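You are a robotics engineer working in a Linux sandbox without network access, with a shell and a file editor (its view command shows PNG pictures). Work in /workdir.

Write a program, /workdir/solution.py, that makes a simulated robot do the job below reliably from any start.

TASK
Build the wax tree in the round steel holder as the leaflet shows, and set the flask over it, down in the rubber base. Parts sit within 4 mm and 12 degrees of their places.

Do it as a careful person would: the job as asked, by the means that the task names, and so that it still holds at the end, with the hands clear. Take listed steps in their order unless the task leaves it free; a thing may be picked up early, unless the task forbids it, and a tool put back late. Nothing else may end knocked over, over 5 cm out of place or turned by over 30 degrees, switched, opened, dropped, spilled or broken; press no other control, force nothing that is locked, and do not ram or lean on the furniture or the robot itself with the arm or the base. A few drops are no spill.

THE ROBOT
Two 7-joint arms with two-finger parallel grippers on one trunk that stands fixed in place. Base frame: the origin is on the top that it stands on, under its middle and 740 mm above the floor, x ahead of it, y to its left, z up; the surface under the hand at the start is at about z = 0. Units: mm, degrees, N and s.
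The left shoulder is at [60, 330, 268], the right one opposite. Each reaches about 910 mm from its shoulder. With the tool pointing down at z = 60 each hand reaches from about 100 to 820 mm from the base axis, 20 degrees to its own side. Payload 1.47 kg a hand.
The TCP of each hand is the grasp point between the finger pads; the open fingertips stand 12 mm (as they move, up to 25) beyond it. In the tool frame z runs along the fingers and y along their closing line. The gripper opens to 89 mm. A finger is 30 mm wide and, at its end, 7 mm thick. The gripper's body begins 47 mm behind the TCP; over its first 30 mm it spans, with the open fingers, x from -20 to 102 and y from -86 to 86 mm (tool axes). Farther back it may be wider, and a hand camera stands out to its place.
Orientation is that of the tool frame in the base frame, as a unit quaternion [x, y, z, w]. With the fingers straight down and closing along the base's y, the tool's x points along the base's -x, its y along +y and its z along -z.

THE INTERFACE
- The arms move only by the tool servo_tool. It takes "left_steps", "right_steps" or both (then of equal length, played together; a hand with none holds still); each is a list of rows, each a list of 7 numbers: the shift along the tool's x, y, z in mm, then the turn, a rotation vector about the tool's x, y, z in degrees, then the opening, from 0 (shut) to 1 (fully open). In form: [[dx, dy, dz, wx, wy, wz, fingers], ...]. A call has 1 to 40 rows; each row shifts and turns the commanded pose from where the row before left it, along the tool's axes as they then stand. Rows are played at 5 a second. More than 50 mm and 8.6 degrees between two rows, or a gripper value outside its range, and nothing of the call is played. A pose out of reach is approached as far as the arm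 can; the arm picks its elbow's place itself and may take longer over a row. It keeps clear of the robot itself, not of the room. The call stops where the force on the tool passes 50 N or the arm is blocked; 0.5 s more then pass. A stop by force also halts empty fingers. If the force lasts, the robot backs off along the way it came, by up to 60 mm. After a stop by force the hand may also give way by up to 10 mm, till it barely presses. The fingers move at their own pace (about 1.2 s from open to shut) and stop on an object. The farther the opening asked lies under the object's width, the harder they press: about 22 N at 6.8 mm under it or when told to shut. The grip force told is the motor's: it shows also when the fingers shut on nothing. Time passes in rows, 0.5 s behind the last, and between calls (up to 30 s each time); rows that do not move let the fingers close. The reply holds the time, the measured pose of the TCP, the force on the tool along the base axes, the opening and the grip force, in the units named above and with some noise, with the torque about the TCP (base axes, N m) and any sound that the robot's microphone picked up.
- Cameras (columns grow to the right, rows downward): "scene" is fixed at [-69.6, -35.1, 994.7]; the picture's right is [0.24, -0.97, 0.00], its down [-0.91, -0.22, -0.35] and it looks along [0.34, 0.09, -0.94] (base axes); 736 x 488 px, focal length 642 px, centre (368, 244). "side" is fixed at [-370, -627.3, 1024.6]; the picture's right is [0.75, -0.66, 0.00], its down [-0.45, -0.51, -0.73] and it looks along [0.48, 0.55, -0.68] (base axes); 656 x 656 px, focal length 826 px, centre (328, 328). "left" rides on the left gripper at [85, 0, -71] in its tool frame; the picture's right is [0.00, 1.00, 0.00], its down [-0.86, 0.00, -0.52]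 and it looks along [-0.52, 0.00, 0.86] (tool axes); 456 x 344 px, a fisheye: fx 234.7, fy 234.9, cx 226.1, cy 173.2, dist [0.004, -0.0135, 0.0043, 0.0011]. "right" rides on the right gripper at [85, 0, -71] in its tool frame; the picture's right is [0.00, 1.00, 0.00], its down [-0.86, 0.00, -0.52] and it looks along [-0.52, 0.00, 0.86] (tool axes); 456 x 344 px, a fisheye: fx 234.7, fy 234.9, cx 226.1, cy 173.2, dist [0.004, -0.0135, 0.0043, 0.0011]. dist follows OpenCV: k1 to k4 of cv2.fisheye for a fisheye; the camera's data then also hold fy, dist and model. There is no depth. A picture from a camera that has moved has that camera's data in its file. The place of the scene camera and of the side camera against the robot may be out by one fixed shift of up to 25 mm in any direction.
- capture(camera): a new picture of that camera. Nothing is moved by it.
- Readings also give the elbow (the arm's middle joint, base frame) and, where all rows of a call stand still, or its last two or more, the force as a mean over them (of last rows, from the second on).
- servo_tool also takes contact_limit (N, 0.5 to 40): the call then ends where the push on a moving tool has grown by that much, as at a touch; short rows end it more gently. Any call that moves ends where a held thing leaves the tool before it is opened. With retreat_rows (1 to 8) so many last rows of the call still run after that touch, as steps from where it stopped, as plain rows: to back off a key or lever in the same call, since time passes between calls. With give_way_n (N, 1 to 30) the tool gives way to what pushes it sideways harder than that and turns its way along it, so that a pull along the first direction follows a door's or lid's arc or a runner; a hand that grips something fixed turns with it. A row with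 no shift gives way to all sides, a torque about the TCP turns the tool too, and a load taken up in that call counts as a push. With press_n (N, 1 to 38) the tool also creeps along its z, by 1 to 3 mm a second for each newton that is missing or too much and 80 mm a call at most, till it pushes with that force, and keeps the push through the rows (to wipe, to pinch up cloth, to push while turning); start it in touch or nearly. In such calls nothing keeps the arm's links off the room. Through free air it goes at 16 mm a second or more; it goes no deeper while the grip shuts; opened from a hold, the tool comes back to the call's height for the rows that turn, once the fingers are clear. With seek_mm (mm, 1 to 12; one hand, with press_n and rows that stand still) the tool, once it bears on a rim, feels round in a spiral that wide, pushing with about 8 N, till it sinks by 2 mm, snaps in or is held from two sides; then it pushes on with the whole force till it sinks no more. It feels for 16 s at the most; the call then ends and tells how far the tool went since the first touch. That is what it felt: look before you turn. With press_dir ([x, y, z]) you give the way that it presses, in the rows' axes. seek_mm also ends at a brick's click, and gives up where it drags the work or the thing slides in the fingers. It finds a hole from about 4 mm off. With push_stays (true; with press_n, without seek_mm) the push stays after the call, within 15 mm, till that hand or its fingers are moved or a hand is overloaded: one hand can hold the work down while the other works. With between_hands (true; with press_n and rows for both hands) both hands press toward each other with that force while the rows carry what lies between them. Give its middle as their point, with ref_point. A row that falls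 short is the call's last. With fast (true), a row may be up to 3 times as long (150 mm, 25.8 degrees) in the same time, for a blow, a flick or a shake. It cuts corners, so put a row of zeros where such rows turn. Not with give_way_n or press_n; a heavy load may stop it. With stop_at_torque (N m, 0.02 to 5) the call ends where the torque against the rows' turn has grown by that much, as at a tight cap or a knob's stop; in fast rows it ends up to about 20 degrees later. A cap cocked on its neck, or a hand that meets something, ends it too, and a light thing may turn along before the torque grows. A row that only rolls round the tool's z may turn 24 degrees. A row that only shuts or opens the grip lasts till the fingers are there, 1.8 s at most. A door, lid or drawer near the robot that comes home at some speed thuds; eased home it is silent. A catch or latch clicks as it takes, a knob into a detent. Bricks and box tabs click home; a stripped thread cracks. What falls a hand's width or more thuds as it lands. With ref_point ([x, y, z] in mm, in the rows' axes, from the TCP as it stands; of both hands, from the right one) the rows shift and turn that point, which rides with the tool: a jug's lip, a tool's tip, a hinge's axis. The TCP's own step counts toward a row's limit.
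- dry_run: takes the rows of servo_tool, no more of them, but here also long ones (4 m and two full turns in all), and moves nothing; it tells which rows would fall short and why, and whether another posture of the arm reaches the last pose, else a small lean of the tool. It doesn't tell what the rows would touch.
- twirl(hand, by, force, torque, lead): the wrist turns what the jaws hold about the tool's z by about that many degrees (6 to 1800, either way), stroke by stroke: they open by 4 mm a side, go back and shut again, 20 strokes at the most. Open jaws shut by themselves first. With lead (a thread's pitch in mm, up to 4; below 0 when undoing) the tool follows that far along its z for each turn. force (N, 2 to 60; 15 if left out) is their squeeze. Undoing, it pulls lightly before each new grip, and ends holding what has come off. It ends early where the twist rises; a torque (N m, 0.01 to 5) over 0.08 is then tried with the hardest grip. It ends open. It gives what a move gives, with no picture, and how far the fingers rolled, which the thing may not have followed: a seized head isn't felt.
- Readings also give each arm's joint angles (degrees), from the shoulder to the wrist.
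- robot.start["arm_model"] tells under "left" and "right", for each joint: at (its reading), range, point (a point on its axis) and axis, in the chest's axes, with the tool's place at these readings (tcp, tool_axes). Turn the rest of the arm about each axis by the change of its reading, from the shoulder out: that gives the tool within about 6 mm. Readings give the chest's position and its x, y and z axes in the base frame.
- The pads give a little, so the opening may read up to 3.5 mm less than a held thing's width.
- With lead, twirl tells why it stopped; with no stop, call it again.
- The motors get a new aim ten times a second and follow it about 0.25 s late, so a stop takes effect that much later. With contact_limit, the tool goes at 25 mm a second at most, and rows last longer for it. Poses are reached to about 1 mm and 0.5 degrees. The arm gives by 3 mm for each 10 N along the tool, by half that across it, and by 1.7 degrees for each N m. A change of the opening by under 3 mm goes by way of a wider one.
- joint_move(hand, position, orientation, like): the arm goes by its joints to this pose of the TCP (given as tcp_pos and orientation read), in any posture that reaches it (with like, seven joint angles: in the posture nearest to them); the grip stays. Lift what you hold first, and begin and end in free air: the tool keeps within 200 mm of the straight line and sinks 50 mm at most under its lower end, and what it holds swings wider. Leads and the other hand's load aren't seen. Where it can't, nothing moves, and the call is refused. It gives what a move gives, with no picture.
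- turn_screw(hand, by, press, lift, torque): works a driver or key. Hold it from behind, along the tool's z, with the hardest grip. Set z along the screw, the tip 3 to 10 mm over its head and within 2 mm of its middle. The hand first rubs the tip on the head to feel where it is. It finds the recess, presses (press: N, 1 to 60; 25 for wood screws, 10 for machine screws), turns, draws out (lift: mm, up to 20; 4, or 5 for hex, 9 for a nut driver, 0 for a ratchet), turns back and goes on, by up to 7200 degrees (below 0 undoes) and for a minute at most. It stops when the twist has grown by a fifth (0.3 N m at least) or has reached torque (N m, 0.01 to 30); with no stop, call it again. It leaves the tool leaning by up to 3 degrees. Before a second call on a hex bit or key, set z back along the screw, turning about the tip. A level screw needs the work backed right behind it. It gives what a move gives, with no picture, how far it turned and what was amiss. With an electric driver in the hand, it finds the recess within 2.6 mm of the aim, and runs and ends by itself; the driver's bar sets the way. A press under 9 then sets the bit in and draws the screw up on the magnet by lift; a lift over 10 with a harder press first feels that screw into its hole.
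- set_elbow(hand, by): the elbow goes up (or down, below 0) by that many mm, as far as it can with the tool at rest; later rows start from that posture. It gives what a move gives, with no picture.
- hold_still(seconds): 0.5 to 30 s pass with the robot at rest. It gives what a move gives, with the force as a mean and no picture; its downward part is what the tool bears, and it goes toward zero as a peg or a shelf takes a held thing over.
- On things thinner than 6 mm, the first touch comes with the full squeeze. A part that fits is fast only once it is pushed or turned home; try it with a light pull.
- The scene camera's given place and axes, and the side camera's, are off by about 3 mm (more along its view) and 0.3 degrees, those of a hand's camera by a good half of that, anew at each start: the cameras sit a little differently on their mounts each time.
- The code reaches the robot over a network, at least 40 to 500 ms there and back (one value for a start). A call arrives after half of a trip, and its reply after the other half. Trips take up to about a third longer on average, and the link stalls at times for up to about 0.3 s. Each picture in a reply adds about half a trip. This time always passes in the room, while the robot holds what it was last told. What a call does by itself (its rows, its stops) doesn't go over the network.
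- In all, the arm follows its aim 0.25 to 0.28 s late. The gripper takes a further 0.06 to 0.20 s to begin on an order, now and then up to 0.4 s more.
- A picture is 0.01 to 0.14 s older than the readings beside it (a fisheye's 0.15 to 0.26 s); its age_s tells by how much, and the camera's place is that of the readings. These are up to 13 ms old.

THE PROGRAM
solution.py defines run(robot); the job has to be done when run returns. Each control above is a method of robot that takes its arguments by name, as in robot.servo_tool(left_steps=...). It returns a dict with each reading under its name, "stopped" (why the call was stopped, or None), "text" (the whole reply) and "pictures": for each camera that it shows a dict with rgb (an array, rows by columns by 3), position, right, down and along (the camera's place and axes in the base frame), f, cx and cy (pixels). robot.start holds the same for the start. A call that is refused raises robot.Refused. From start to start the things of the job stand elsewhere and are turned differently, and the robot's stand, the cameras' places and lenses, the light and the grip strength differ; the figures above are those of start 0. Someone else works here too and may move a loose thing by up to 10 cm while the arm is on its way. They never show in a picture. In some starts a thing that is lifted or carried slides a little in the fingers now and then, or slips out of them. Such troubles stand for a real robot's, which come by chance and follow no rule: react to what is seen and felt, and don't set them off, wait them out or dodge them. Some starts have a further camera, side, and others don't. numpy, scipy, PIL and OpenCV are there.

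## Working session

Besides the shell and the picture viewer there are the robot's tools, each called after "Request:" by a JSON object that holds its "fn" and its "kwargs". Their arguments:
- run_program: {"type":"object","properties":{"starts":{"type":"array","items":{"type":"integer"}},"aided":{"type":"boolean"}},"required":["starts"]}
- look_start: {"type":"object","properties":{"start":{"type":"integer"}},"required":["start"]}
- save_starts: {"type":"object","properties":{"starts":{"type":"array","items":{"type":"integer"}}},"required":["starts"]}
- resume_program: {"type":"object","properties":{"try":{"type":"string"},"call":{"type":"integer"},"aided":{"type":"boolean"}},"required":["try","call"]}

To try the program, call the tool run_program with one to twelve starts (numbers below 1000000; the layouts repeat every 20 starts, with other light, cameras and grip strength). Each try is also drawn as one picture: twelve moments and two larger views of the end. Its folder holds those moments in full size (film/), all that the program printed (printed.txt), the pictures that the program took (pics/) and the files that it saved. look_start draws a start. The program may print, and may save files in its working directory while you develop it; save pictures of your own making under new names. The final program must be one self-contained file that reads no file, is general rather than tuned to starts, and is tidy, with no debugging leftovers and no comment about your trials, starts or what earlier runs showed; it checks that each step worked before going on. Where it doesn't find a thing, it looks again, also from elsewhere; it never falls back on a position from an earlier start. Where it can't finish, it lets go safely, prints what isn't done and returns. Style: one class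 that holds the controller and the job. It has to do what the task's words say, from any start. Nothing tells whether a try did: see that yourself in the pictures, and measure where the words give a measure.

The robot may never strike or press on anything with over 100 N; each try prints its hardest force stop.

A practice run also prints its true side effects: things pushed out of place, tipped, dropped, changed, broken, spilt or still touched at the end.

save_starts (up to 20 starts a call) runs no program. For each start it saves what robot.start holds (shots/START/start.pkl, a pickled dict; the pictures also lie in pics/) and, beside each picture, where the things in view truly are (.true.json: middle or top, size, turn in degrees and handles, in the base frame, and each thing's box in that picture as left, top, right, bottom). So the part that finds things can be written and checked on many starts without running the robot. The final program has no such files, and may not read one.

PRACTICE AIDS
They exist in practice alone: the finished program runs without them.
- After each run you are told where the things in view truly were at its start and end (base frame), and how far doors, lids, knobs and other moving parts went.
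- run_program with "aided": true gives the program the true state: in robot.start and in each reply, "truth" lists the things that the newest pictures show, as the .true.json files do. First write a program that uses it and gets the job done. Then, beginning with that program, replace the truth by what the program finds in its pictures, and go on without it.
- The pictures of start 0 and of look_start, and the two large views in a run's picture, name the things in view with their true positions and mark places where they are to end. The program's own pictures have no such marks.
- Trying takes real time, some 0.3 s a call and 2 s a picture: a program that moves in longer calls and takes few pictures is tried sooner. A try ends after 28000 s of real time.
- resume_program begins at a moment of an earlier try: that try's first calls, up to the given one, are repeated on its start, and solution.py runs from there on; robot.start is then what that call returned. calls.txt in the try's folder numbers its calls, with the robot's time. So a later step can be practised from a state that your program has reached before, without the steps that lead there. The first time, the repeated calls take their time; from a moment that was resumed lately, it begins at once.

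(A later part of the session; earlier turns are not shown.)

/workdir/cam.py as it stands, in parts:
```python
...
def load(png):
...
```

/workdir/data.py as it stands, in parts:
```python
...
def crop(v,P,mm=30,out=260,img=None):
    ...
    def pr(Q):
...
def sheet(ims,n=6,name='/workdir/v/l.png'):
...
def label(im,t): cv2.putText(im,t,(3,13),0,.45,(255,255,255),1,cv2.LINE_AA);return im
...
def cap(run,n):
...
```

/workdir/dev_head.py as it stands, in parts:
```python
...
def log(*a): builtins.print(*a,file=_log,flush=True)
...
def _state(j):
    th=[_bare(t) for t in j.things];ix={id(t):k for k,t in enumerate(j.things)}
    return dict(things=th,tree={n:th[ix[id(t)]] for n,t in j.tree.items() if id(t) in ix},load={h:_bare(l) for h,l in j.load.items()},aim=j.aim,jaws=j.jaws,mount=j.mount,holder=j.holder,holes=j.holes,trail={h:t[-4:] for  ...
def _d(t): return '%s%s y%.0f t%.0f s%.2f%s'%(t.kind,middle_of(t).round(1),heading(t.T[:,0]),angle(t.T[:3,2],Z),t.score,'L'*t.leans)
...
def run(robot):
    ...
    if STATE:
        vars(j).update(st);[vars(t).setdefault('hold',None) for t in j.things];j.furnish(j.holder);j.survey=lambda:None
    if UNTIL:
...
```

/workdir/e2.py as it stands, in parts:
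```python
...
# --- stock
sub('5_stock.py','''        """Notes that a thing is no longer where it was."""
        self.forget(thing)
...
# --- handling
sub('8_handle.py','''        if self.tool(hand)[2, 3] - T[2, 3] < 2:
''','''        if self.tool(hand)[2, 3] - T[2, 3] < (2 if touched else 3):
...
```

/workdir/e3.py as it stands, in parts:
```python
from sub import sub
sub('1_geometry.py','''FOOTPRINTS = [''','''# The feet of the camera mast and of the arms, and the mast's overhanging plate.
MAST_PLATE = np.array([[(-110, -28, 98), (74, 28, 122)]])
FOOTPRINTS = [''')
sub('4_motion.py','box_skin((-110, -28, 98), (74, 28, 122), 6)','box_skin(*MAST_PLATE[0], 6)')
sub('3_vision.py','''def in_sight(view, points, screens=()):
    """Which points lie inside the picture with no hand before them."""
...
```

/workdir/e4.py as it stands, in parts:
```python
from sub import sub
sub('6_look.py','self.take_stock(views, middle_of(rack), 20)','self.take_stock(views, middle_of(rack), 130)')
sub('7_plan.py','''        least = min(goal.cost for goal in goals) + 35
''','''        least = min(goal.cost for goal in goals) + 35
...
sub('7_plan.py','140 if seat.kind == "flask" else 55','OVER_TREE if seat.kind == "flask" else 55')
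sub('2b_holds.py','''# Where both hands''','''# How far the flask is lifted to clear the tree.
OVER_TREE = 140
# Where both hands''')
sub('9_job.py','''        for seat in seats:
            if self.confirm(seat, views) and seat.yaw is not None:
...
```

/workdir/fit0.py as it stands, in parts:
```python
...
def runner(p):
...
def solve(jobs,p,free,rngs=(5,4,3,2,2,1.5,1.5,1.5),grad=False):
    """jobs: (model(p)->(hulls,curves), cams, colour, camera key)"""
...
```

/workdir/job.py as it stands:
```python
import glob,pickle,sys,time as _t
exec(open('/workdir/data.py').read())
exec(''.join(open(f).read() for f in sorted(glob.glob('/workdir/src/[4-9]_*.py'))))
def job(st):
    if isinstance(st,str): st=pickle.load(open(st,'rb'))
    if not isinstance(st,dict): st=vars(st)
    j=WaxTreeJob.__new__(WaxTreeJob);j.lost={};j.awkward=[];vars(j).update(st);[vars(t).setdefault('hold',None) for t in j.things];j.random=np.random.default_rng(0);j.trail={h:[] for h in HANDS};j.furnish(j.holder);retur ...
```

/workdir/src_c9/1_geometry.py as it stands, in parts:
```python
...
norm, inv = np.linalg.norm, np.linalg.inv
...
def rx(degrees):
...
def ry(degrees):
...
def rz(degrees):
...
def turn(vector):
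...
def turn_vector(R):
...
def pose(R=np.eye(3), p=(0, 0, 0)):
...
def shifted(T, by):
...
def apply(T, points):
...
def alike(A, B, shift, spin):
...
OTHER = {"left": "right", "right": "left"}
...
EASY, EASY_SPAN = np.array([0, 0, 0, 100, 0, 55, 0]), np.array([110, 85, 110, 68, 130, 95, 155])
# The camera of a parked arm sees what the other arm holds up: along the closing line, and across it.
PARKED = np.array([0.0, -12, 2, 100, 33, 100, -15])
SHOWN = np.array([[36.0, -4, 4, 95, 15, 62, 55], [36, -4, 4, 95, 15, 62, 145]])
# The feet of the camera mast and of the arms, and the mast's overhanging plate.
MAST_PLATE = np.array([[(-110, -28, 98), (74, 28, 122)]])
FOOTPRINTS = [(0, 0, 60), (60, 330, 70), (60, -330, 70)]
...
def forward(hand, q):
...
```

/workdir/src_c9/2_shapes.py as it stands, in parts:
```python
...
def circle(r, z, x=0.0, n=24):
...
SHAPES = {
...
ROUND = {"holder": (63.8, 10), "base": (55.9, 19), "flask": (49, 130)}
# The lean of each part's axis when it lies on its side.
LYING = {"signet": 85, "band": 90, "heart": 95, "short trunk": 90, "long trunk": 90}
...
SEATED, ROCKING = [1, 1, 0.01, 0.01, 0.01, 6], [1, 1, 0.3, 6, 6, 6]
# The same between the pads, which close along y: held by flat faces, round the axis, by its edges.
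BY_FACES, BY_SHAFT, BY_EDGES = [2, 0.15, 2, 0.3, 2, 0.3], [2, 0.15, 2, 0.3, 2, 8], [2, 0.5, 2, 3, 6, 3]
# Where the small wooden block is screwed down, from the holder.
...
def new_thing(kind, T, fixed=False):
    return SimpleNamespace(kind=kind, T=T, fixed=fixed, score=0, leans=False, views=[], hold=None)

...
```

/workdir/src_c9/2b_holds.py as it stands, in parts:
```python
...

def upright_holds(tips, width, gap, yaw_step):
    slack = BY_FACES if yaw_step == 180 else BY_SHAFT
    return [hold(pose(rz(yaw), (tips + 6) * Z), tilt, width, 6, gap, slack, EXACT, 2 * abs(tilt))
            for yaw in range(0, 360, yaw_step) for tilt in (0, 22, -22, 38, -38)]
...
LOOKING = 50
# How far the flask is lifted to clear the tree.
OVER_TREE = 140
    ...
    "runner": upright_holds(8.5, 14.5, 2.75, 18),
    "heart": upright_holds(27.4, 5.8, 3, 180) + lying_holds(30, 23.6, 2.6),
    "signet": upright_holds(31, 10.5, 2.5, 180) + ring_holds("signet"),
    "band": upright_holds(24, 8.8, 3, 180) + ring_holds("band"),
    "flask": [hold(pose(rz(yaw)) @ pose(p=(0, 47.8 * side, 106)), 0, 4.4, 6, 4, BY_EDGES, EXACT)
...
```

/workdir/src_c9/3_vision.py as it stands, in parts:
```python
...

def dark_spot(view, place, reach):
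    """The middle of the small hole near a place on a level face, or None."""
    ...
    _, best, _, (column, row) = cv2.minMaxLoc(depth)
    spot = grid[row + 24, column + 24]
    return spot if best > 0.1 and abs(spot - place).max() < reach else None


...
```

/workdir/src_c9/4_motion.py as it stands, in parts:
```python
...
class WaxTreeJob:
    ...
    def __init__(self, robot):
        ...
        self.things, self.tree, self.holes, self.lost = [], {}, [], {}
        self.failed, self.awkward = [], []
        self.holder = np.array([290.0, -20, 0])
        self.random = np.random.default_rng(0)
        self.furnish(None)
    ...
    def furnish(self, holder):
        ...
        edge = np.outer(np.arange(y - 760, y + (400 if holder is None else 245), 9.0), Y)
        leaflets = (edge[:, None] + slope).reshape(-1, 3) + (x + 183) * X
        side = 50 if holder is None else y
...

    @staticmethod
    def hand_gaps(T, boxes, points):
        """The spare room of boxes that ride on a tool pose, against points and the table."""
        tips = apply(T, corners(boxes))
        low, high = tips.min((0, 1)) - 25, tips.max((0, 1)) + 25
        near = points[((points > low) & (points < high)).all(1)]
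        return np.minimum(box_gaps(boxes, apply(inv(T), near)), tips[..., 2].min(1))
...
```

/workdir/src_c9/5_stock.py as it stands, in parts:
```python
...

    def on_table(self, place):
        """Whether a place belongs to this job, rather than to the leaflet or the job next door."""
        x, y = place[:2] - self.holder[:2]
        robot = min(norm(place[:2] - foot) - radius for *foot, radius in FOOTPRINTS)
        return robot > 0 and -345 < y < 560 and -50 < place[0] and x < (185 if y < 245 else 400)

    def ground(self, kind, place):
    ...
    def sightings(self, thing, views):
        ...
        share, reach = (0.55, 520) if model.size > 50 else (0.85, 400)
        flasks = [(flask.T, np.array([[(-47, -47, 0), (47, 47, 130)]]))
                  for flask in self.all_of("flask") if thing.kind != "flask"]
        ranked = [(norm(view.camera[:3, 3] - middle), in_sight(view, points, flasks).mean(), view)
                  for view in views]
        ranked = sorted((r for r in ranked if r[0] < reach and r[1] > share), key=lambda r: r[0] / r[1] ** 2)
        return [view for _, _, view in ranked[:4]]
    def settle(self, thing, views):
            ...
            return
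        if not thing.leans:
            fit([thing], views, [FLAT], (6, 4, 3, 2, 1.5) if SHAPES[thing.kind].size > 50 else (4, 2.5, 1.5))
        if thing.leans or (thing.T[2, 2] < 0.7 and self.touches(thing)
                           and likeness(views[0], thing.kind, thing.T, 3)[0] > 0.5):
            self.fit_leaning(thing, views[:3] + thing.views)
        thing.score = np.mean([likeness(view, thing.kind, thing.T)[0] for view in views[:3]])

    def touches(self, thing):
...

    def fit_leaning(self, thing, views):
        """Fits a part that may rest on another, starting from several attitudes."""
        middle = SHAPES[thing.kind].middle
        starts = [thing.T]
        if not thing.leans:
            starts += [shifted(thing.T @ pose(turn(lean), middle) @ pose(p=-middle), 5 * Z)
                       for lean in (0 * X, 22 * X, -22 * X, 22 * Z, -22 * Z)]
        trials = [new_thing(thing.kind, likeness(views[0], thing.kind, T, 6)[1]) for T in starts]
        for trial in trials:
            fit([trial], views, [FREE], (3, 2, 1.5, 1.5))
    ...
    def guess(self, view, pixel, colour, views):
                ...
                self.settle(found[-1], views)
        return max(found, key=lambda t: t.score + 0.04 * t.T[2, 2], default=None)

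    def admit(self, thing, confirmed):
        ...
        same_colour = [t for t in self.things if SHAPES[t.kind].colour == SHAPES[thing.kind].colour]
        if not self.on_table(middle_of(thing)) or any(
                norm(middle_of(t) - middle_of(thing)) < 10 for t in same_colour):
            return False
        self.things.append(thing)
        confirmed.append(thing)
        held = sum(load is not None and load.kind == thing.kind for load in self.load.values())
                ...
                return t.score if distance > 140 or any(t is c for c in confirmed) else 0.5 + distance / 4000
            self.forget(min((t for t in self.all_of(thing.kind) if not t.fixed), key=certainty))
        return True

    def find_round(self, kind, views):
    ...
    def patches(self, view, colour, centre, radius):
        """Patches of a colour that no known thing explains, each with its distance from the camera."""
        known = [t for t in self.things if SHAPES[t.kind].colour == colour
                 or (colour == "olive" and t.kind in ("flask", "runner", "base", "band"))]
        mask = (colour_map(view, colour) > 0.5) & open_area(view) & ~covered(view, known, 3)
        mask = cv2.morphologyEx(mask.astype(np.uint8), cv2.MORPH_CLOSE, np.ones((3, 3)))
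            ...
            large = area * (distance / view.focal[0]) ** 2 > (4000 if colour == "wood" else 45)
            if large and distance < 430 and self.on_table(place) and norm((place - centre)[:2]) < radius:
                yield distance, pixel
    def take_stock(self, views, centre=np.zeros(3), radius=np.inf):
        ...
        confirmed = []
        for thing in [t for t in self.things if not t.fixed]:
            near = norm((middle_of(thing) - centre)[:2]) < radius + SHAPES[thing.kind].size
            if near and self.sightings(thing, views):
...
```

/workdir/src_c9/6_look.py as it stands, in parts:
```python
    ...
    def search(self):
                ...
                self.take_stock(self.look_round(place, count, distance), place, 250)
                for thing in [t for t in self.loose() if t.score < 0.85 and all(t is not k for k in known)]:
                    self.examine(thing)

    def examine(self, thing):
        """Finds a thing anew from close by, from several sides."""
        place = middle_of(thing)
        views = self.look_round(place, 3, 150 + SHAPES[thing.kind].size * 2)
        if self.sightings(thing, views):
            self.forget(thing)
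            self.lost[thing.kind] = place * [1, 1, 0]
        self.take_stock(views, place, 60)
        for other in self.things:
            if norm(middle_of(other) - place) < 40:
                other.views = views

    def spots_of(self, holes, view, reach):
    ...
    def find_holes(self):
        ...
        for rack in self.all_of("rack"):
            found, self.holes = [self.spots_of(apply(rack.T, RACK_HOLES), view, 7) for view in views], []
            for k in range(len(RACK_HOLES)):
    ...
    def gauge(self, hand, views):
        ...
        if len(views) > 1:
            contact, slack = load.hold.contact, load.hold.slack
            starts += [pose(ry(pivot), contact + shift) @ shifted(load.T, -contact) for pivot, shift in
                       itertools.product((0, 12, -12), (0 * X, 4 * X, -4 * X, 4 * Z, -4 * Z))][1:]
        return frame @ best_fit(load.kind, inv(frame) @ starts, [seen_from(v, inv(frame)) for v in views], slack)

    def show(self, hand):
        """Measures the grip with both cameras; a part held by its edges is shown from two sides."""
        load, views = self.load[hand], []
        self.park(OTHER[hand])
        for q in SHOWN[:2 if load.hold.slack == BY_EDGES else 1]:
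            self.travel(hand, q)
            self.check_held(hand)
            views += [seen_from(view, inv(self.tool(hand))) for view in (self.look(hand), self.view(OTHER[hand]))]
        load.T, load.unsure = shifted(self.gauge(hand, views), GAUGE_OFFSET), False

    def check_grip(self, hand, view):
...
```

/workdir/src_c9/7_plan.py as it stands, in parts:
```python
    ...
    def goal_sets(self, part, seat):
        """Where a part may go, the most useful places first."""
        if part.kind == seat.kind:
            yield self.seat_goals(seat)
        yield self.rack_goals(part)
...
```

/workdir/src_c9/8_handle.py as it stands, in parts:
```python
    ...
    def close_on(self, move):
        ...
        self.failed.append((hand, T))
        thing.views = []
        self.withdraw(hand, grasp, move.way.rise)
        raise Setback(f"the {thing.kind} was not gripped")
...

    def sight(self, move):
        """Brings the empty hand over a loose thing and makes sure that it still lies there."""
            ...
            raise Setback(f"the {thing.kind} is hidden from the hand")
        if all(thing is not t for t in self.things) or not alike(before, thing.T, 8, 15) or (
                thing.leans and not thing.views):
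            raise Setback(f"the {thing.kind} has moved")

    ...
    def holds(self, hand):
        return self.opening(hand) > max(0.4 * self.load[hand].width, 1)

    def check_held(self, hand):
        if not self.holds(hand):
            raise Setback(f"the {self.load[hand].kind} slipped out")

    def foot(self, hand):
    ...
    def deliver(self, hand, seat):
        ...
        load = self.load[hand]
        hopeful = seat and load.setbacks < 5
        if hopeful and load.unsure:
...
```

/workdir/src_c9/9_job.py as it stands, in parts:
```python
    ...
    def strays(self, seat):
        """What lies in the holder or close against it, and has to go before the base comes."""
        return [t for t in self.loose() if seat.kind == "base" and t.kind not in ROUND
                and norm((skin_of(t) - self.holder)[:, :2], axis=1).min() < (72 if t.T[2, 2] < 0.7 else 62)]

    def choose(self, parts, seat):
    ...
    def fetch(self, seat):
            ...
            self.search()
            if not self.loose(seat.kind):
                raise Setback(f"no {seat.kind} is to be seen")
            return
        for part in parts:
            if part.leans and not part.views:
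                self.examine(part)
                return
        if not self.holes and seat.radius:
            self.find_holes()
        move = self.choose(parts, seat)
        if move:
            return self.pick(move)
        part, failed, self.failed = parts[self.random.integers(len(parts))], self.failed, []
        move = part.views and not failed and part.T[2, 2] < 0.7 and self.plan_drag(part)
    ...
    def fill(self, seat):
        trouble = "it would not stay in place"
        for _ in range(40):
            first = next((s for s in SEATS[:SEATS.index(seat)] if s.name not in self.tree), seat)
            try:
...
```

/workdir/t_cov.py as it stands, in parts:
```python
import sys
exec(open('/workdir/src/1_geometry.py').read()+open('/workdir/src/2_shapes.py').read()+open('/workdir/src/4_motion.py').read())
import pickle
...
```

View /workdir/v/l.png

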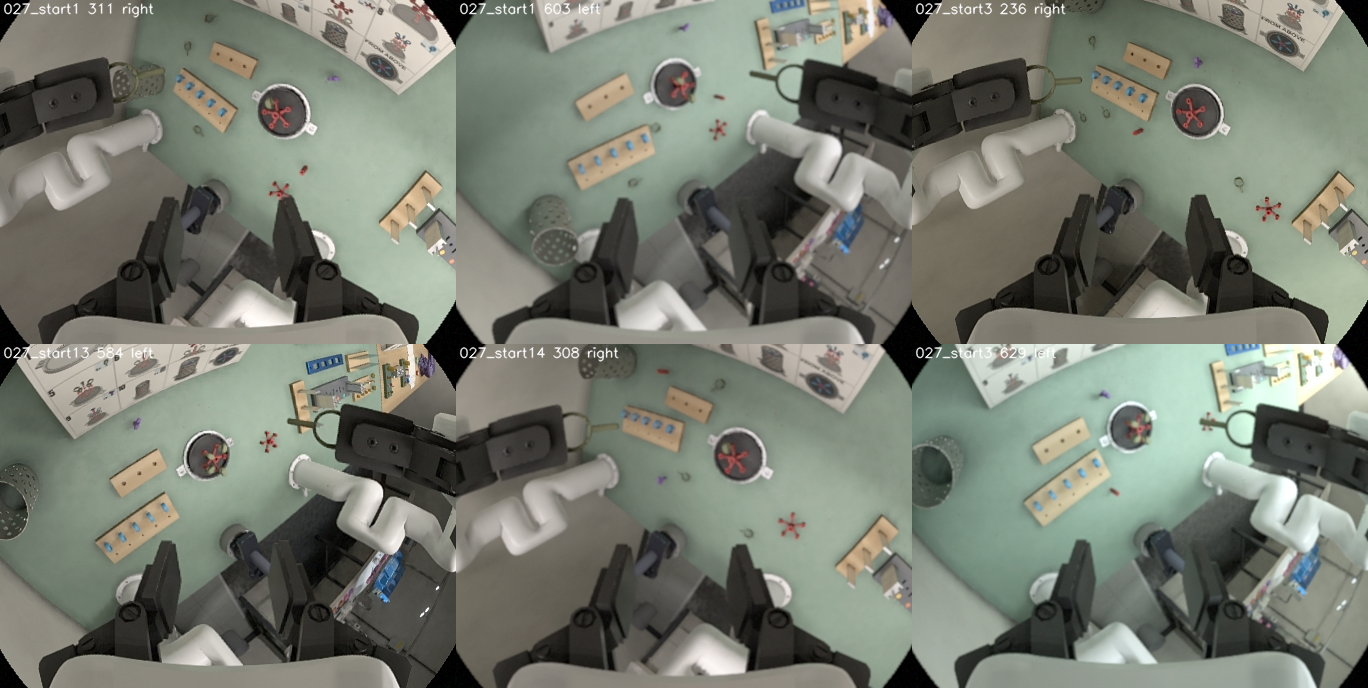

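```bash
cd /workdir && cat > t70.py <<'E'
exec(open('/workdir/job.py').read())
v=cap('027_start1',311);j=job(v.state);T0=forward('left',SHOWN[0])[0][0]
foot=lambda T:apply(T,j.load['left'].T[:3,3])
print(j.arm_gaps('left',SHOWN,PARKED,10),project(v,foot(T0)))
for d in ([30,0,0],[-30,0,0],[0,0,30],[25,0,20],[-25,0,-15],[0,0,-30],[-30,0,10]):
    T=T0@pose(p=d);q=j.posture_near('left',T,SHOWN[0]);print(d,q.round(),j.arm_gaps('left',q[None],PARKED,10),project(v,foot(T)),in_sight(v,apply(T@j.load['left'].T,[[0,0,0],[0,0,20]])),norm(foot(T)-v.camera[:3,3]))
E
python t70.py
```

```text
[13.24 13.24] [163.5   73.81]
[30, 0, 0] [ 75.  -1. -38.  91.  15.  63.  52.] [32.88] [160.7   23.35] [ True  True] 140.40670139423403
[-30, 0, 0] [40. -7.  3. 99. 13. 61. 58.] [-1.16] [167.79 121.72] [ True  True] 147.66508006684077
[0, 0, 30] [ 51.  -2. -10.  97.  14.  58.  56.] [1.44] [211.19  68.87] [ True  True] 149.82816894680815
[25, 0, 20] [47. -0. -9. 93. 16. 60. 52.] [21.81] [194.78  29.83] [ True  True] 145.39349098253274
[-25, 0, -15] [31. -7. 10. 97. 15. 63. 57.] [9.93] [143.05 118.69] [ True  True] 144.00085304202472
[0, 0, -30] [42. -5. -3. 92. 14. 66. 56.] [30.9] [112.09  82.45] [ True False] 138.09611673614435
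[-30, 0, 10] [41. -6.  3. 99. 13. 59. 58.] [-6.56] [183.09 118.88] [ True  True] 149.89318306671447
```

```bash
cd /workdir && cat > t71.py <<'E'
exec(open('/workdir/job.py').read())
# t71.py RUN point mm caps: crops with the outlines of the known things and the olive map
run=sys.argv[1];c=np.array(eval(sys.argv[2]),float);mm=float(sys.argv[3]);ims=[]
for n in map(int,sys.argv[4:]):
    v=cap(run,n);im,pr=crop(v,c,mm,300);raw=im.copy()
    for t in v.state.things:
        if norm(middle_of(t)-c)<mm+SHAPES[t.kind].size:
            for u in pr(apply(t.T,outline(v,SHAPES[t.kind],t.T)[0][::2])): cv2.circle(im,tuple(int(a) for a in np.round(u)),0,(0,255,255),-1)
    m=(np.clip(colour_map(v,'olive'),0,1)*255).astype(np.uint8)
    ims+=[label(im,str(n)),crop(v,c,mm,300,cv2.cvtColor(m,cv2.COLOR_GRAY2BGR))[0]]
sheet(ims,4)
E
ls runs/027_start18/cap05[3-7]*|sed 's/.*cap//'|tr '\n' ' '; python t71.py 027_start18 "(103,88,10)" 40 533 537 541 545 549 570; grep -h "GAUGE #[0-9]* 4" runs/0[12][379]*/log.txt | awk '{print $6}' | sort | uniq -c | tr '\n' ' '; echo;  grep -h "GAUGE #[0-9]* 2" runs/0[12][379]*/log.txt | awk '{print $6}' | sort | uniq -c | head -12| tr '\n' ' '
```

```text
0533.pkl 0539.pkl 0545.pkl 0549.pkl 0566.pkl 0570.pkl       1 0.30       1 0.39       2 0.47       1 0.48       1 0.49       1 0.52       1 0.55       1 0.57       3 0.58       4 0.60       3 0.61       5 0.62      12 0.63       9 0.64      10 0.65       8 0.66       7 0.67      15 0.68      11 0.69       7 0.70      14 0.71      10 0.72       7 0.73       5 0.74       2 0.75       1 0.76       1 0.78       2 agree 
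      2 0.36       4 0.37       1 0.38       4 0.39       2 0.40       4 0.41       2 0.42       7 0.43       1 0.44       9 0.45       9 0.46       6 0.47 Traceback (most recent call last):
  File "/workdir/t71.py", line 5, in <module>
    v=cap(run,n);im,pr=crop(v,c,mm,300);raw=im.copy()
  File "<string>", line 48, in cap
FileNotFoundError: [Errno 2] No such file or directory: '/workdir/runs/027_start18/cap0537.pkl'
```

```bash
cd /workdir && python t71.py 027_start18 "(103,88,10)" 40 533 539 545 549 && cp v/l.png v/a.png && python t71.py 027_start18 "(290,80,4)" 40 566 570 && python -c "
import cv2,numpy as np
cv2.imwrite('v/l.png',np.vstack([cv2.imread('v/a.png'),cv2.imread('v/l.png')]))"; grep "GAUGE #[0-9]* 4 .* agree 0.[34]" runs/0[12][379]*/log.txt
```

```text
runs/019_start6/log.txt: GAUGE #317 4 signet agree 0.49 dfoot [-1.3 -1.3 -1. ] drot [3.7 1.1 2.4]
runs/019_start6/log.txt: GAUGE #724 4 signet agree 0.47 dfoot [-0.7 -0.9 -1.2] drot [2.1 1.5 1.9]
runs/023_start16/log.txt: GAUGE #1173 4 band agree 0.48 dfoot [-0.9  3.6 -0.7] drot [-5.1 -1.5  7.2]
runs/023_start16/log.txt: GAUGE #1207 4 band agree 0.47 dfoot [-1.2 -3.4 -0.3] drot [ 5.6 -1.6 -3.8]
runs/027_start1/log.txt: GAUGE #214 4 signet agree 0.39 dfoot [ 0.7 -0.3  1.5] drot [2.7 0.5 1.5]
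runs/027_start18/log.txt: GAUGE #585 4 signet agree 0.30 dfoot [-1.  -1.1  0.6] drot [-2.8 -0.7 -5.5]
```

View /workdir/v/l.png

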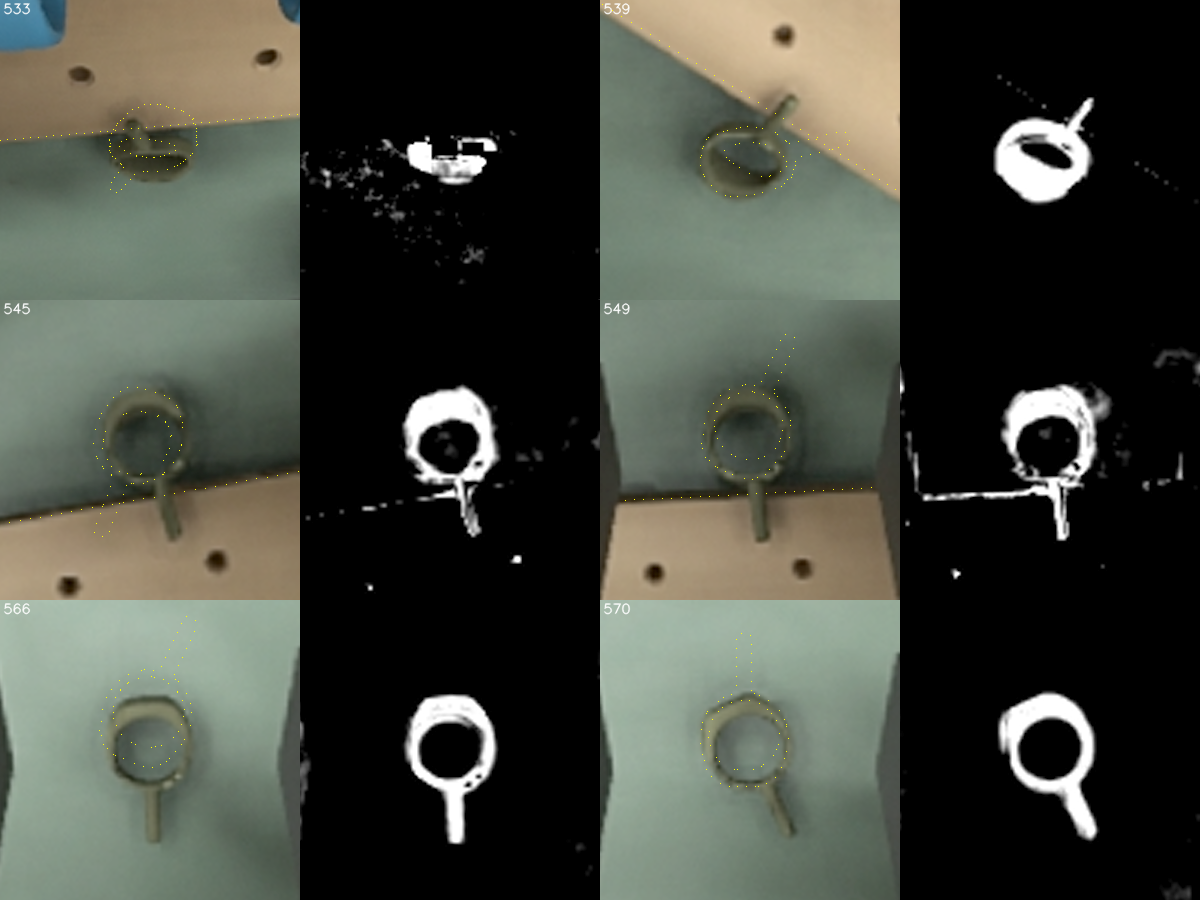

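```bash
cd /workdir && python - <<'E'
import re,glob,collections,numpy as np
S=collections.defaultdict(list)
for f in sorted(glob.glob('runs/019*/log.txt')+glob.glob('runs/023*/log.txt')+glob.glob('runs/027*/log.txt')):
    for l in open(f):
        m=re.match(r' got w .*?\) (.*)\[.*t(\d+) s([\d.]+)(L?)',l)
        if m: S[m[1],'L' if m[4] else 'up' if int(m[2])<10 else 'ly'].append((float(m[3]),f[5:-8]))
for k,v in S.items():
    v.sort();print(k,len(v),np.percentile([a for a,_ in v],[5,25,50]).round(2),[(a,b[1:3]+b[9:]) for a,b in v[:8] if a<.82])
E
```

```text
('heart', 'up') 20 [0.91 0.96 0.97] []
('signet', 'ly') 164 [0.87 0.93 0.94] [(0.6, '197'), (0.62, '2718'), (0.68, '2718'), (0.71, '192'), (0.75, '190')]
('base', 'up') 30 [0.96 0.97 0.98] []
('short trunk', 'up') 32 [0.95 0.97 0.98] [(0.78, '196')]
('runner', 'up') 46 [0.97 0.98 0.98] []
('signet', 'up') 117 [0.7  0.84 0.89] [(0.6, '2313'), (0.6, '234'), (0.6, '2713'), (0.61, '234'), (0.64, '2719'), (0.69, '234'), (0.7, '197'), (0.71, '196')]
('long trunk', 'up') 22 [0.96 0.96 0.98] []
('band', 'up') 92 [0.94 0.95 0.96] []
('flask', 'up') 18 [0.83 0.85 0.86] []
('signet', 'L') 18 [0.84 0.88 0.92] []
('short trunk', 'L') 1 [0.93 0.93 0.93] []
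('band', 'ly') 3 [0.97 0.97 0.97] []
```

```bash
cd /workdir && cat sub.py && python - <<'E'
exec(open('/workdir/job.py').read())
from scipy.optimize import least_squares
T0=forward('left',SHOWN[0])[0][0];T=T0@pose(p=[24,0,16])
def r(q):
    F=forward('left',q)[0][0];return np.r_[F[:3,3]-T[:3,3],2*turn_vector(F[:3,:3].T@T[:3,:3]),.3*(q-SHOWN[0])]
q=least_squares(r,SHOWN[0]).x.round();print(q,(inv(T0)@forward('left',q)[0][0]).round(2))
j=job(cap('027_start1',311).state);print(j.arm_gaps('left',q[None],PARKED,10))
E
```

```text
def sub(p,a,b):
    s=open('/workdir/src/'+p).read();assert s.count(a)==1,(p,s.count(a),a);open('/workdir/src/'+p,'w').write(s.replace(a,b))
[35. -1.  3. 93. 16. 61. 53.] [[ 1.    0.01  0.   24.8 ]
 [-0.01  1.    0.01  1.24]
 [-0.   -0.01  1.   10.21]
 [ 0.    0.    0.    1.  ]]
[24.29]
```

```bash
cd /workdir && cat > e1.py <<'E'
from sub import sub
# --- grips
sub('1_geometry.py','''# The camera of a parked arm sees what the other arm holds up: along the closing line, and across it.
PARKED = np.array([0.0, -12, 2, 100, 33, 100, -15])
SHOWN = np.array([[36.0, -4, 4, 95, 15, 62, 55], [36, -4, 4, 95, 15, 62, 145]])''',
'''# The camera of a parked arm sees what the other arm holds up: along the closing line,
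# the same before another background, and across that line.
PARKED = np.array([0.0, -12, 2, 100, 33, 100, -15])
SHOWN = np.array([[36.0, -4, 4, 95, 15, 62, 55], [35, -1, 3, 93, 16, 61, 53], [36, -4, 4, 95, 15, 62, 145]])''')
sub('2_shapes.py','''# The same between the pads, which close along y: held by flat faces, round the axis, by its edges.
BY_FACES, BY_SHAFT, BY_EDGES = [2, 0.15, 2, 0.3, 2, 0.3], [2, 0.15, 2, 0.3, 2, 8], [2, 0.5, 2, 3, 6, 3]''',
'''# The same between the pads, which close along y: held by flat or tapered faces, round the axis, by its edges.
BY_FACES, BY_TAPER = [2, 0.15, 2, 0.3, 2, 0.3], [2, 0.5, 2, 3, 4, 1]
BY_SHAFT, BY_EDGES = [2, 0.15, 2, 0.3, 2, 8], [2, 0.5, 2, 3, 6, 3]''')
sub('2b_holds.py','''def upright_holds(tips, width, gap, yaw_step):
    slack = BY_FACES if yaw_step == 180 else BY_SHAFT
''','''def upright_holds(tips, width, gap, yaw_step=180, slack=BY_SHAFT):
''')
sub('2b_holds.py','upright_holds(27.4, 5.8, 3, 180)','upright_holds(27.4, 5.8, 3, slack=BY_FACES)')
sub('2b_holds.py','upright_holds(31, 10.5, 2.5, 180)','upright_holds(31, 10.5, 2.5, slack=BY_TAPER)')
sub('2b_holds.py','upright_holds(24, 8.8, 3, 180)','upright_holds(24, 8.8, 3, slack=BY_FACES)')
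sub('6_look.py','''            contact, slack = load.hold.contact, load.hold.slack
            starts += [pose(ry(pivot), contact + shift) @ shifted(load.T, -contact) for pivot, shift in
                       itertools.product((0, 12, -12), (0 * X, 4 * X, -4 * X, 4 * Z, -4 * Z))][1:]
''','''            middle, slack = middle_of(load), load.hold.slack
            starts += [pose(ry(swing), middle + shift) @ shifted(load.T, -middle) for swing, shift in
                       itertools.product((0, 9, -9, 20, -20), (0 * X, 4 * X, -4 * X, 4 * Z, -4 * Z))][1:]
''')
sub('6_look.py','''        """Measures the grip with both cameras; a part held by its edges is shown from two sides."""
        load, views = self.load[hand], []
        self.park(OTHER[hand])
        for q in SHOWN[:2 if load.hold.slack == BY_EDGES else 1]:
''','''        """Measures the grip with both cameras, in two postures."""
        load, views = self.load[hand], []
        self.park(OTHER[hand])
        for q in SHOWN[[0, 2 if load.hold.slack == BY_EDGES else 1]]:
''')
sub('6_look.py','''        load.T, load.unsure = shifted(self.gauge(hand, views), GAUGE_OFFSET), False
''','''        T = self.gauge(hand, views)
        if agreement(views, new_thing(load.kind, T)) < 0.34:
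            load.setbacks = HOPELESS
            raise Setback(f"the {load.kind} is not held as it should be")
        load.T, load.unsure = shifted(T, GAUGE_OFFSET), False
''')
sub('2b_holds.py','''# How far the flask is lifted''','''# After so many setbacks a part is put down and gripped anew.
HOPELESS = 4
# How far the flask is lifted''')
sub('8_handle.py','load.setbacks < 5','load.setbacks < HOPELESS')
sub('8_handle.py','''        return self.opening(hand) > max(0.4 * self.load[hand].width, 1)

    def check_held(self, hand):
        if not self.holds(hand):
            raise Setback(f"the {self.load[hand].kind} slipped out")
''','''        return self.opening(hand) > 1

    def check_held(self, hand):
        load = self.load[hand]
        if not self.holds(hand):
            raise Setback(f"the {load.kind} slipped out")
        if abs(self.opening(hand) - load.width) > 2.5 and load.setbacks < HOPELESS:
            load.setbacks = HOPELESS
            raise Setback(f"the {load.kind} has turned in the fingers")
''')
# --- any attitude
sub('3_vision.py','''def dark_spot(view, place, reach):''','''def likely_poses(kind, place, views, count=8):
    """The poses near a place, out of all attitudes, that look most like a part in several views."""
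    model, trials = SHAPES[kind], []
    for lean in np.arange(0, 181, 22.5):
        yaws = np.linspace(0, 360, int(16 * np.sin(np.radians(lean))) + 1, endpoint=False)
        for yaw, spin in itertools.product(yaws, np.arange(0, model.period or 1, 30)):
            T = pose(rz(yaw) @ rx(lean) @ rz(spin), place) @ pose(p=-model.middle)
            scores, poses = zip(*(likeness(view, kind, T, 18) for view in views))
            eyes = np.array([view.camera[:3, 3] for view in views])
            lines = np.array([apply(found, model.middle) for found in poses]) - eyes
            across = np.eye(3) - np.einsum("ni,nj,n->nij", lines, lines, norm(lines, axis=1) ** -2)
            point = np.linalg.solve(across.sum(0), np.einsum("nij,nj->i", across, eyes))
            miss = norm(np.einsum("nij,nj->ni", across, point - eyes), axis=1).mean()
            trials.append((np.mean(scores) - 0.02 * miss, shifted(T, point - place)))
    return [T for _, T in sorted(trials, key=lambda trial: -trial[0])[:count]]


def dark_spot(view, place, reach):''')
sub('5_stock.py','''        flasks = [(flask.T, np.array([[(-47, -47, 0), (47, 47, 130)]]))
                  for flask in self.all_of("flask") if thing.kind != "flask"]
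        ranked = [(norm(view.camera[:3, 3] - middle), in_sight(view, points, flasks).mean(), view)
                  for view in views]
''','''        screens = [(other.T, SCREENS[other.kind]) for other in self.things if other.kind in SCREENS
                   and other.kind != thing.kind and (other.kind == "flask" or other.T[2, 3] > middle[2])]
        ranked = [(norm(view.camera[:3, 3] - middle), in_sight(view, points, screens).mean(), view)
                  for view in views]
''')
sub('2_shapes.py','''# The lean of each part''','''# What the flask hides, and a runner of what lies under it.
SCREENS = {"flask": np.array([[(-47, -47, 0), (47, 47, 130)]]), "runner": np.array([[(-27, -27, 0), (27, 27, 10)]])}
# The lean of each part''')
sub('5_stock.py','''        if not thing.leans:
            fit([thing], views, [FLAT], (6, 4, 3, 2, 1.5) if SHAPES[thing.kind].size > 50 else (4, 2.5, 1.5))
        if thing.leans or (thing.T[2, 2] < 0.7 and self.touches(thing)
                           and likeness(views[0], thing.kind, thing.T, 3)[0] > 0.5):
            self.fit_leaning(thing, views[:3] + thing.views)
        thing.score = np.mean([likeness(view, thing.kind, thing.T)[0] for view in views[:3]])
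''','''        kind, middle = thing.kind, SHAPES[thing.kind].middle
        if kind == "rack" and not thing.fixed:
            starts = [thing.T, *(likeness(view, kind, thing.T, 20)[1] for view in views)]
            thing.T = max(starts, key=lambda T: score_of(views, kind, T))
        if thing.leans:
            self.fit_leaning(thing, views[:3] + thing.views, [likeness(views[0], kind, thing.T, 6)[1]])
        else:
            fit([thing], views, [FLAT], (6, 4, 3, 2, 1.5) if SHAPES[kind].size > 50 else (4, 2.5, 1.5))
            if thing.T[2, 2] < 0.7 and self.touches(thing) and likeness(views[0], kind, thing.T, 3)[0] > 0.5:
                starts = [shifted(thing.T @ pose(turn(lean), middle) @ pose(p=-middle), 5 * Z)
                          for lean in (0 * X, 22 * X, -22 * X, 22 * Z, -22 * Z)]
                self.fit_leaning(thing, views[:3] + thing.views,
                                 [likeness(views[0], kind, T, 6)[1] for T in (thing.T, *starts)])
        thing.score = score_of(views, kind, thing.T)
''')
sub('3_vision.py','''def likely_poses(''','''def score_of(views, kind, T):
    return np.mean([likeness(view, kind, T)[0] for view in views[:3]])


def likely_poses(''')
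sub('5_stock.py','''    def fit_leaning(self, thing, views):
        """Fits a part that may rest on another, starting from several attitudes."""
        middle = SHAPES[thing.kind].middle
        starts = [thing.T]
        if not thing.leans:
            starts += [shifted(thing.T @ pose(turn(lean), middle) @ pose(p=-middle), 5 * Z)
                       for lean in (0 * X, 22 * X, -22 * X, 22 * Z, -22 * Z)]
        trials = [new_thing(thing.kind, likeness(views[0], thing.kind, T, 6)[1]) for T in starts]
''','''    def fit_leaning(self, thing, views, starts):
        """Fits a part that may rest on another in any attitude, from several starting poses."""
        trials = [new_thing(thing.kind, T) for T in starts]
''')
sub('5_stock.py','''        return max(found, key=lambda t: t.score + 0.04 * t.T[2, 2], default=None)
''','''        if all(thing.score < 0.85 for thing in found):
            found += filter(None, (self.guess_freely(view, pixel, kind, views) for kind in self.sought(colour)))
        return max(found, key=lambda t: t.score + 0.04 * t.T[2, 2] * (not t.leans), default=None)

    def sought(self, colour):
        """The kinds of small parts of a colour that have been seen before and are now missing."""
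        return [kind for kind in self.missing()
                if kind in self.lost and kind not in ROUND and SHAPES[kind].colour == colour]

    def guess_freely(self, view, pixel, kind, views):
        """A part in whatever attitude explains a patch well from several sides, or None."""
        place = at_height(view, pixel, self.ground(kind, at_height(view, pixel, 20)) + 12)
        thing = new_thing(kind, pose(p=place - SHAPES[kind].middle))
        views = [seen for seen in self.sightings(thing, views)[:3] if norm(seen.camera[:3, 3] - place) < 300]
        if len(views) < 2:
            return None
        thing.leans = True
        self.fit_leaning(thing, views, likely_poses(kind, place, views))
        thing.score = score_of(views, kind, thing.T) - 0.05
        return thing if thing.score > 0.62 and agreement(views, thing) > 0.4 else None
''')
# --- at the leaflet, under the runner
sub('5_stock.py','''    def on_table(self, place):
        """Whether a place belongs to this job, rather than to the leaflet or the job next door."""
        x, y = place[:2] - self.holder[:2]
        robot = min(norm(place[:2] - foot) - radius for *foot, radius in FOOTPRINTS)
        return robot > 0 and -345 < y < 560 and -50 < place[0] and x < (185 if y < 245 else 400)
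''','''    def on_table(self, place, beyond=0):
        """Whether a place belongs to this job, rather than to the leaflet or the job next door."""
        x, y = place[:2] - self.holder[:2]
        robot = min(norm(place[:2] - foot) - radius for *foot, radius in FOOTPRINTS)
        return robot > 0 and -345 < y < 560 and -50 < place[0] and x < (self.leaflet + beyond if y < 245 else 400)
''')
sub('5_stock.py','''        if not self.on_table(middle_of(thing)) or any(
                norm(middle_of(t) - middle_of(thing)) < 10 for t in same_colour):
            return False
        self.things.append(thing)
''','''        if not self.on_table(middle_of(thing), 45 * (thing.score > 0.78)) or any(
                norm(middle_of(t) - middle_of(thing)) < 10 for t in same_colour):
            return
        x, y, _ = skin_of(thing).max(0) - self.holder
        if x > self.leaflet and y < 245 and thing.score > 0.78:
            self.leaflet = x
            self.furnish(self.holder)
        self.things.append(thing)
''')
sub('5_stock.py','''if not t.fixed), key=certainty))
        return True
''','''if not t.fixed), key=certainty))
''')
sub('5_stock.py','''        known = [t for t in self.things if SHAPES[t.kind].colour == colour
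                 or (colour == "olive" and t.kind in ("flask", "runner", "base", "band"))]
''','''        sought = bool(self.sought(colour))
        deceptive = ["flask", "runner", "band"] + ["base"] * (not sought) if colour == "olive" else []
        known = [t for t in self.things if SHAPES[t.kind].colour == colour or t.kind in deceptive]
''')
sub('5_stock.py','''self.on_table(place) and norm((place - centre)''','''self.on_table(place, 45 * sought) and norm((place - centre)''')
sub('4_motion.py','''        self.holder = np.array([290.0, -20, 0])
''','''        self.holder, self.leaflet = np.array([290.0, -20, 0]), 183
''')
sub('4_motion.py','(x + 183) * X','(x + self.leaflet) * X')
sub('6_look.py','''                for thing in [t for t in self.loose() if t.score < 0.85 and all(t is not k for k in known)]:
                    self.examine(thing)
''','''                for thing in [t for t in self.loose() if t.score < 0.85 and all(t is not k for k in known)]:
                    self.examine(thing)
        if self.missing() and "lower runner" in self.tree:
            self.look_under_tree()

    def look_under_tree(self):
        """Notes a missing part whose colour shows under the runner, though its pose cannot be told there."""
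        views = self.look_round(self.holder + 15 * Z, 4)
        for kind in self.missing():
            for view in views:
                for _, pixel in self.patches(view, SHAPES[kind].colour, self.holder, 50):
                    if kind in LYING and kind in self.missing():
                        T = self.resting(kind, rx(LYING[kind]), at_height(view, pixel, 14))
                        self.things.append(new_thing(kind, T))
''')
sub('6_look.py','''        self.take_stock(views, place, 60)
        for other in self.things:''','''        self.take_stock(views, place, 60)
        for other in self.loose():''')
sub('8_handle.py','''        thing.views = []
        self.withdraw''','''        thing.views, thing.score = [], 0
        self.withdraw''')
sub('8_handle.py','''not alike(before, thing.T, 8, 15) or (
                thing.leans and not thing.views):
''','''not alike(before, thing.T, 8, 15) or self.is_unclear(thing):
''')
sub('8_handle.py','''    def sight(self, move):''','''    @staticmethod
    def is_unclear(thing):
        """Whether a thing should be looked at from several sides before it is gripped."""
        return not thing.views and (thing.leans or thing.score < (0.8 if thing.T[2, 2] < 0.7 else 0.55))

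    def sight(self, move):''')
sub('9_job.py','''        """What lies in the holder or close against it, and has to go before the base comes."""
        return [t for t in self.loose() if seat.kind == "base" and t.kind not in ROUND
                and norm((skin_of(t) - self.holder)[:, :2], axis=1).min() < (72 if t.T[2, 2] < 0.7 else 62)]
''','''        """What lies in the holder and has to go first; before the base comes, also what lies against it."""
        return [t for t in self.loose() if t.kind not in ROUND and norm((skin_of(t) - self.holder)[:, :2], axis=1).min()
                < (48 if seat.kind != "base" else 72 if t.T[2, 2] < 0.7 else 62)]

    def unseat(self):
        """Frees the topmost part to be taken off, since something has fallen under the runner."""
        name = [seat.name for seat in SEATS if seat.name in self.tree][-1]
        for thing in self.loose():
            thing.views = []
        part = self.tree.pop(name)
        part.fixed, part.score = False, 1
''')
sub('9_job.py','''        for part in parts:
            if part.leans and not part.views:
                self.examine(part)
                return
        if not self.holes and seat.radius:
            self.find_holes()
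        move = self.choose(parts, seat)
        if move:
            return self.pick(move)
''','''        for part in filter(self.is_unclear, parts):
            return self.examine(part)
        if not self.holes and seat.radius:
            self.find_holes()
        move = self.choose([part for part in parts if part.score > 0.55], seat)
        if move:
            return self.pick(move)
        if strays and "lower runner" in self.tree:
            return self.unseat()
''')
sub('7_plan.py','''        if part.kind == seat.kind:
''','''        if part.kind == seat.kind and all(stray is part for stray in self.strays(seat)):
''')
sub('9_job.py','''        for _ in range(40):
''','''        while self.readings["time_s"] < PATIENCE and self.idle < 25:
''')
E
python e1.py && grep -n "def fill" -A14 src/9_job.py
```

```text
81:    def fill(self, seat):
82-        trouble = "it would not stay in place"
83-        while self.readings["time_s"] < PATIENCE and self.idle < 25:
84-            first = next((s for s in SEATS[:SEATS.index(seat)] if s.name not in self.tree), seat)
85-            try:
86-                if self.advance(first):
87-                    return
88-            except Setback as setback:
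89-                trouble = setback
90-                self.recover()
91-        raise Setback(trouble)
92-
93-    def review(self, stage):
94-        """Checks the top parts of a stage from several sides; tells whether all are as they should be."""
95-        seats = [seat for seat in stage if seat.radius or seat.kind in ("heart", "flask")]
```

```bash
cd /workdir && cat > e2.py <<'E'
from sub import sub
sub('9_job.py','''        trouble = "it would not stay in place"
        while self.readings["time_s"] < PATIENCE and self.idle < 25:
            first = next((s for s in SEATS[:SEATS.index(seat)] if s.name not in self.tree), seat)
            try:
                if self.advance(first):
                    return
            except Setback as setback:
                trouble = setback
                self.recover()
        raise Setback(trouble)
''','''        """Works on a seat until it is filled, and first on earlier ones that have become empty."""
        trouble, present = f"the {seat.name} would not stay in place", seat
        for _ in range(120):
            present = next((s for s in SEATS[:SEATS.index(present)] if s.name not in self.tree), present)
            try:
                if self.advance(present):
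                    if present is seat:
                        return
                    present = seat
            except Setback as setback:
                trouble = setback
                self.recover()
            if self.readings["time_s"] > PATIENCE or self.vain_searches > 2:
                break
        raise Setback(trouble)
''')
sub('9_job.py','''            if not self.loose(seat.kind):
                raise''','''            if not self.loose(seat.kind):
                self.vain_searches += 1
                raise''')
sub('4_motion.py','''        self.failed, self.awkward = [], []
''','''        self.failed, self.awkward, self.vain_searches = [], [], 0
''')
sub('2b_holds.py','''# After so many setbacks a part is put down and gripped anew.
HOPELESS = 4
''','''# After so many setbacks a part is put down and gripped anew; after so many seconds the job is given up.
HOPELESS, PATIENCE = 4, 5000
''')
sub('2_shapes.py','score=0, leans=False, views','score=0, leans=False, vague=False, views')
sub('6_look.py','''        if self.missing() and "lower runner" in self.tree:
            self.look_under_tree()
''','''        if self.missing() and self.is_roofed():
            self.look_under_tree()

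    def is_roofed(self):
        """Whether a runner stands over the rubber base."""
        return any(norm((runner.T[:3, 3] - self.holder)[:2]) < 10 and runner.T[2, 3] > 20
                   for runner in self.all_of("runner"))
''')
sub('6_look.py','''                        self.things.append(new_thing(kind, T))
''','''                        self.things.append(new_thing(kind, T))
                        self.things[-1].vague = True
''')
sub('6_look.py','''        if self.sightings(thing, views):
            self.forget(thing)
            self.lost[thing.kind] = place * [1, 1, 0]
        self.take_stock(views, place, 60)
''','''        if thing.vague or self.sightings(thing, views):
            self.forget(thing)
            self.lost[thing.kind] = place * [1, 1, 0]
        self.take_stock(views, place, 60)
        if thing.vague and thing.kind in self.missing() and self.is_roofed():
            self.things.append(thing)
''')
sub('5_stock.py','''for t in self.things if not t.fixed]:
            near''','''for t in self.things if not t.fixed and not t.vague]:
            near''')
sub('5_stock.py','''        known = [t for t in self.things if SHAPES[t.kind].colour == colour or t.kind in deceptive]
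''','''        known = [t for t in self.things if SHAPES[t.kind].colour == colour or t.kind in deceptive]
''')
sub('9_job.py','''        name = [seat.name for seat in SEATS if seat.name in self.tree][-1]
        for thing in self.loose():
            thing.views = []
        part = self.tree.pop(name)
''','''        part = self.tree.pop([seat.name for seat in SEATS if seat.name in self.tree][-1])
''')
sub('9_job.py','''        move = self.choose([part for part in parts if part.score > 0.55], seat)
        if move:
            return self.pick(move)
''','''        move = self.choose([part for part in parts if not part.vague], seat)
        if move:
            for part in filter(lambda part: part.vague, parts):
                part.views = []
            return self.pick(move)
''')
sub('3_vision.py','''    spot = grid[row + 24, column + 24]
    return spot if best > 0.1 and abs(spot - place).max() < reach else None
''','''    spot, smooth = grid[row + 24, column + 24], cv2.GaussianBlur(image, (0, 0), 3)
    round_about = sample(smooth, circle(20, 0, n=12)[None, :, :2] + [column + 24, row + 24])
    alone = np.sort(round_about[0])[1] > smooth[row + 24, column + 24] + 0.15
    return spot if best > 0.1 and alone and abs(spot - place).max() < reach else None
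''')
sub('6_look.py','RACK_HOLES), view, 7)','RACK_HOLES), view, 4.5)')
E
python e2.py && sed -i 's/j.lost={};j.awkward=\[\];/j.lost={};j.awkward=[];j.leaflet=183;j.vain_searches=0;/; s/\[vars(t).setdefault(.hold.,None) for t in j.things\]/[(vars(t).setdefault("hold",None),vars(t).setdefault("vague",False)) for t in j.things]/' job.py && sed -i "s/\[vars(t).setdefault('hold',None) for t in j.things\]/[vars(t).setdefault('vague',False) for t in j.things]/; s/awkward=j.awkward,/awkward=j.awkward,leaflet=j.leaflet,/" dev_head.py && cat > t72.py <<'E'
exec(open('/workdir/job.py').read())
import re
# replays every find_holes of the old runs
for f in sorted(glob.glob('runs/023*/log.txt')+glob.glob('runs/027*/log.txt')):
    run=f[5:-8];L=open(f).read();out=[]
    for m in list(re.finditer(r'\nHOLES(.*)',L))[:3]:
        caps=[int(c) for c in re.findall(r'#(\d+) capture',L[:m.start()])][-2:]
        V=[cap(run,c) for c in caps];j=job(V[-1].state);j.look_round=lambda *a:V;r=j.all_of('rack')
        if not r: continue
        b=r[0].T.copy();j.find_holes();r=j.all_of('rack')[0]
        H=apply(inv(r.T),j.holes) if j.holes else np.zeros((0,3));d=[norm(RACK_HOLES-h,axis=1).min() for h in H]
        print(run,caps,'old',m[1].count('['),'new',len(H),np.round(d,1),'moved',(r.T-b)[:2,3].round(1),'s%.2f'%r.score)
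E
OMP_NUM_THREADS=1 python t72.py
```

```text
023_start11 [74, 77] old 5 new 5 [0.9 1.  0.8 1.1 0.7] moved [-1.  -6.9] s0.89
023_start12 [72, 75] old 4 new 5 [0.9 0.6 0.6 0.9 1.1] moved [10.4 -7.4] s0.89
023_start13 [75, 78] old 5 new 5 [0.9 0.8 0.6 0.6 1. ] moved [ 0.2 -1.3] s0.89
023_start15 [74, 79] old 5 new 5 [2.4 2.  1.5 1.5 1.2] moved [ 3.6 -9.2] s0.91
023_start16 [106, 109] old 5 new 5 [1.  0.8 0.8 0.5 0.5] moved [-0.  -6.8] s0.89
023_start17 [79, 83] old 5 new 5 [0.7 0.7 0.7 0.9 1. ] moved [ 0.9 -7.8] s0.90
023_start18 [78, 81] old 5 new 5 [0.7 0.1 0.4 0.5 0.6] moved [ 0.3 -3. ] s0.89
023_start19 [74, 77] old 5 new 5 [1.  0.7 0.6 0.5 1.3] moved [-0.2 -7.6] s0.90
023_start3 [77, 80] old 5 new 5 [0.5 0.1 0.  0.6 0.7] moved [-0.7 -7.4] s0.89
023_start4 [74, 77] old 5 new 5 [1.1 0.9 0.6 0.5 0.8] moved [0.1 1.2] s0.89
023_start5 [73, 76] old 5 new 5 [0.8 0.8 0.6 0.5 1.1] moved [-0.  -7.6] s0.89
027_start1 [84, 87] old 5 new 5 [1.  0.9 0.7 0.6 0.5] moved [ 6.5 -7.3] s0.89
027_start12 [74, 77] old 5 new 5 [1.  0.5 0.9 1.  0.9] moved [ 9.8 -7.1] s0.89
027_start12 [268, 271] old 2 new 5 [0.6 0.8 0.9 1.2 1.5] moved [15.7 -8.9] s0.90
027_start13 [81, 84] old 5 new 5 [0.5 0.3 0.3 0.7 0.6] moved [ 0.1 -1.7] s0.89
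027_start14 [85, 90] old 5 new 5 [1.  0.5 0.3 0.4 0.9] moved [ 2.5 -1.4] s0.89
027_start17 [84, 89] old 5 new 5 [0.8 0.5 0.7 0.5 1.1] moved [-0.3 -8.3] s0.90
027_start18 [84, 87] old 5 new 5 [0.8 0.4 0.4 0.4 0.4] moved [-0.2 -1.4] s0.89
027_start19 [78, 81] old 5 new 5 [1.  0.5 0.3 0.5 0.7] moved [ 0.2 -7. ] s0.89
027_start3 [85, 88] old 5 new 5 [1.  0.5 0.5 0.3 0.1] moved [-0.3 -7.8] s0.89
```

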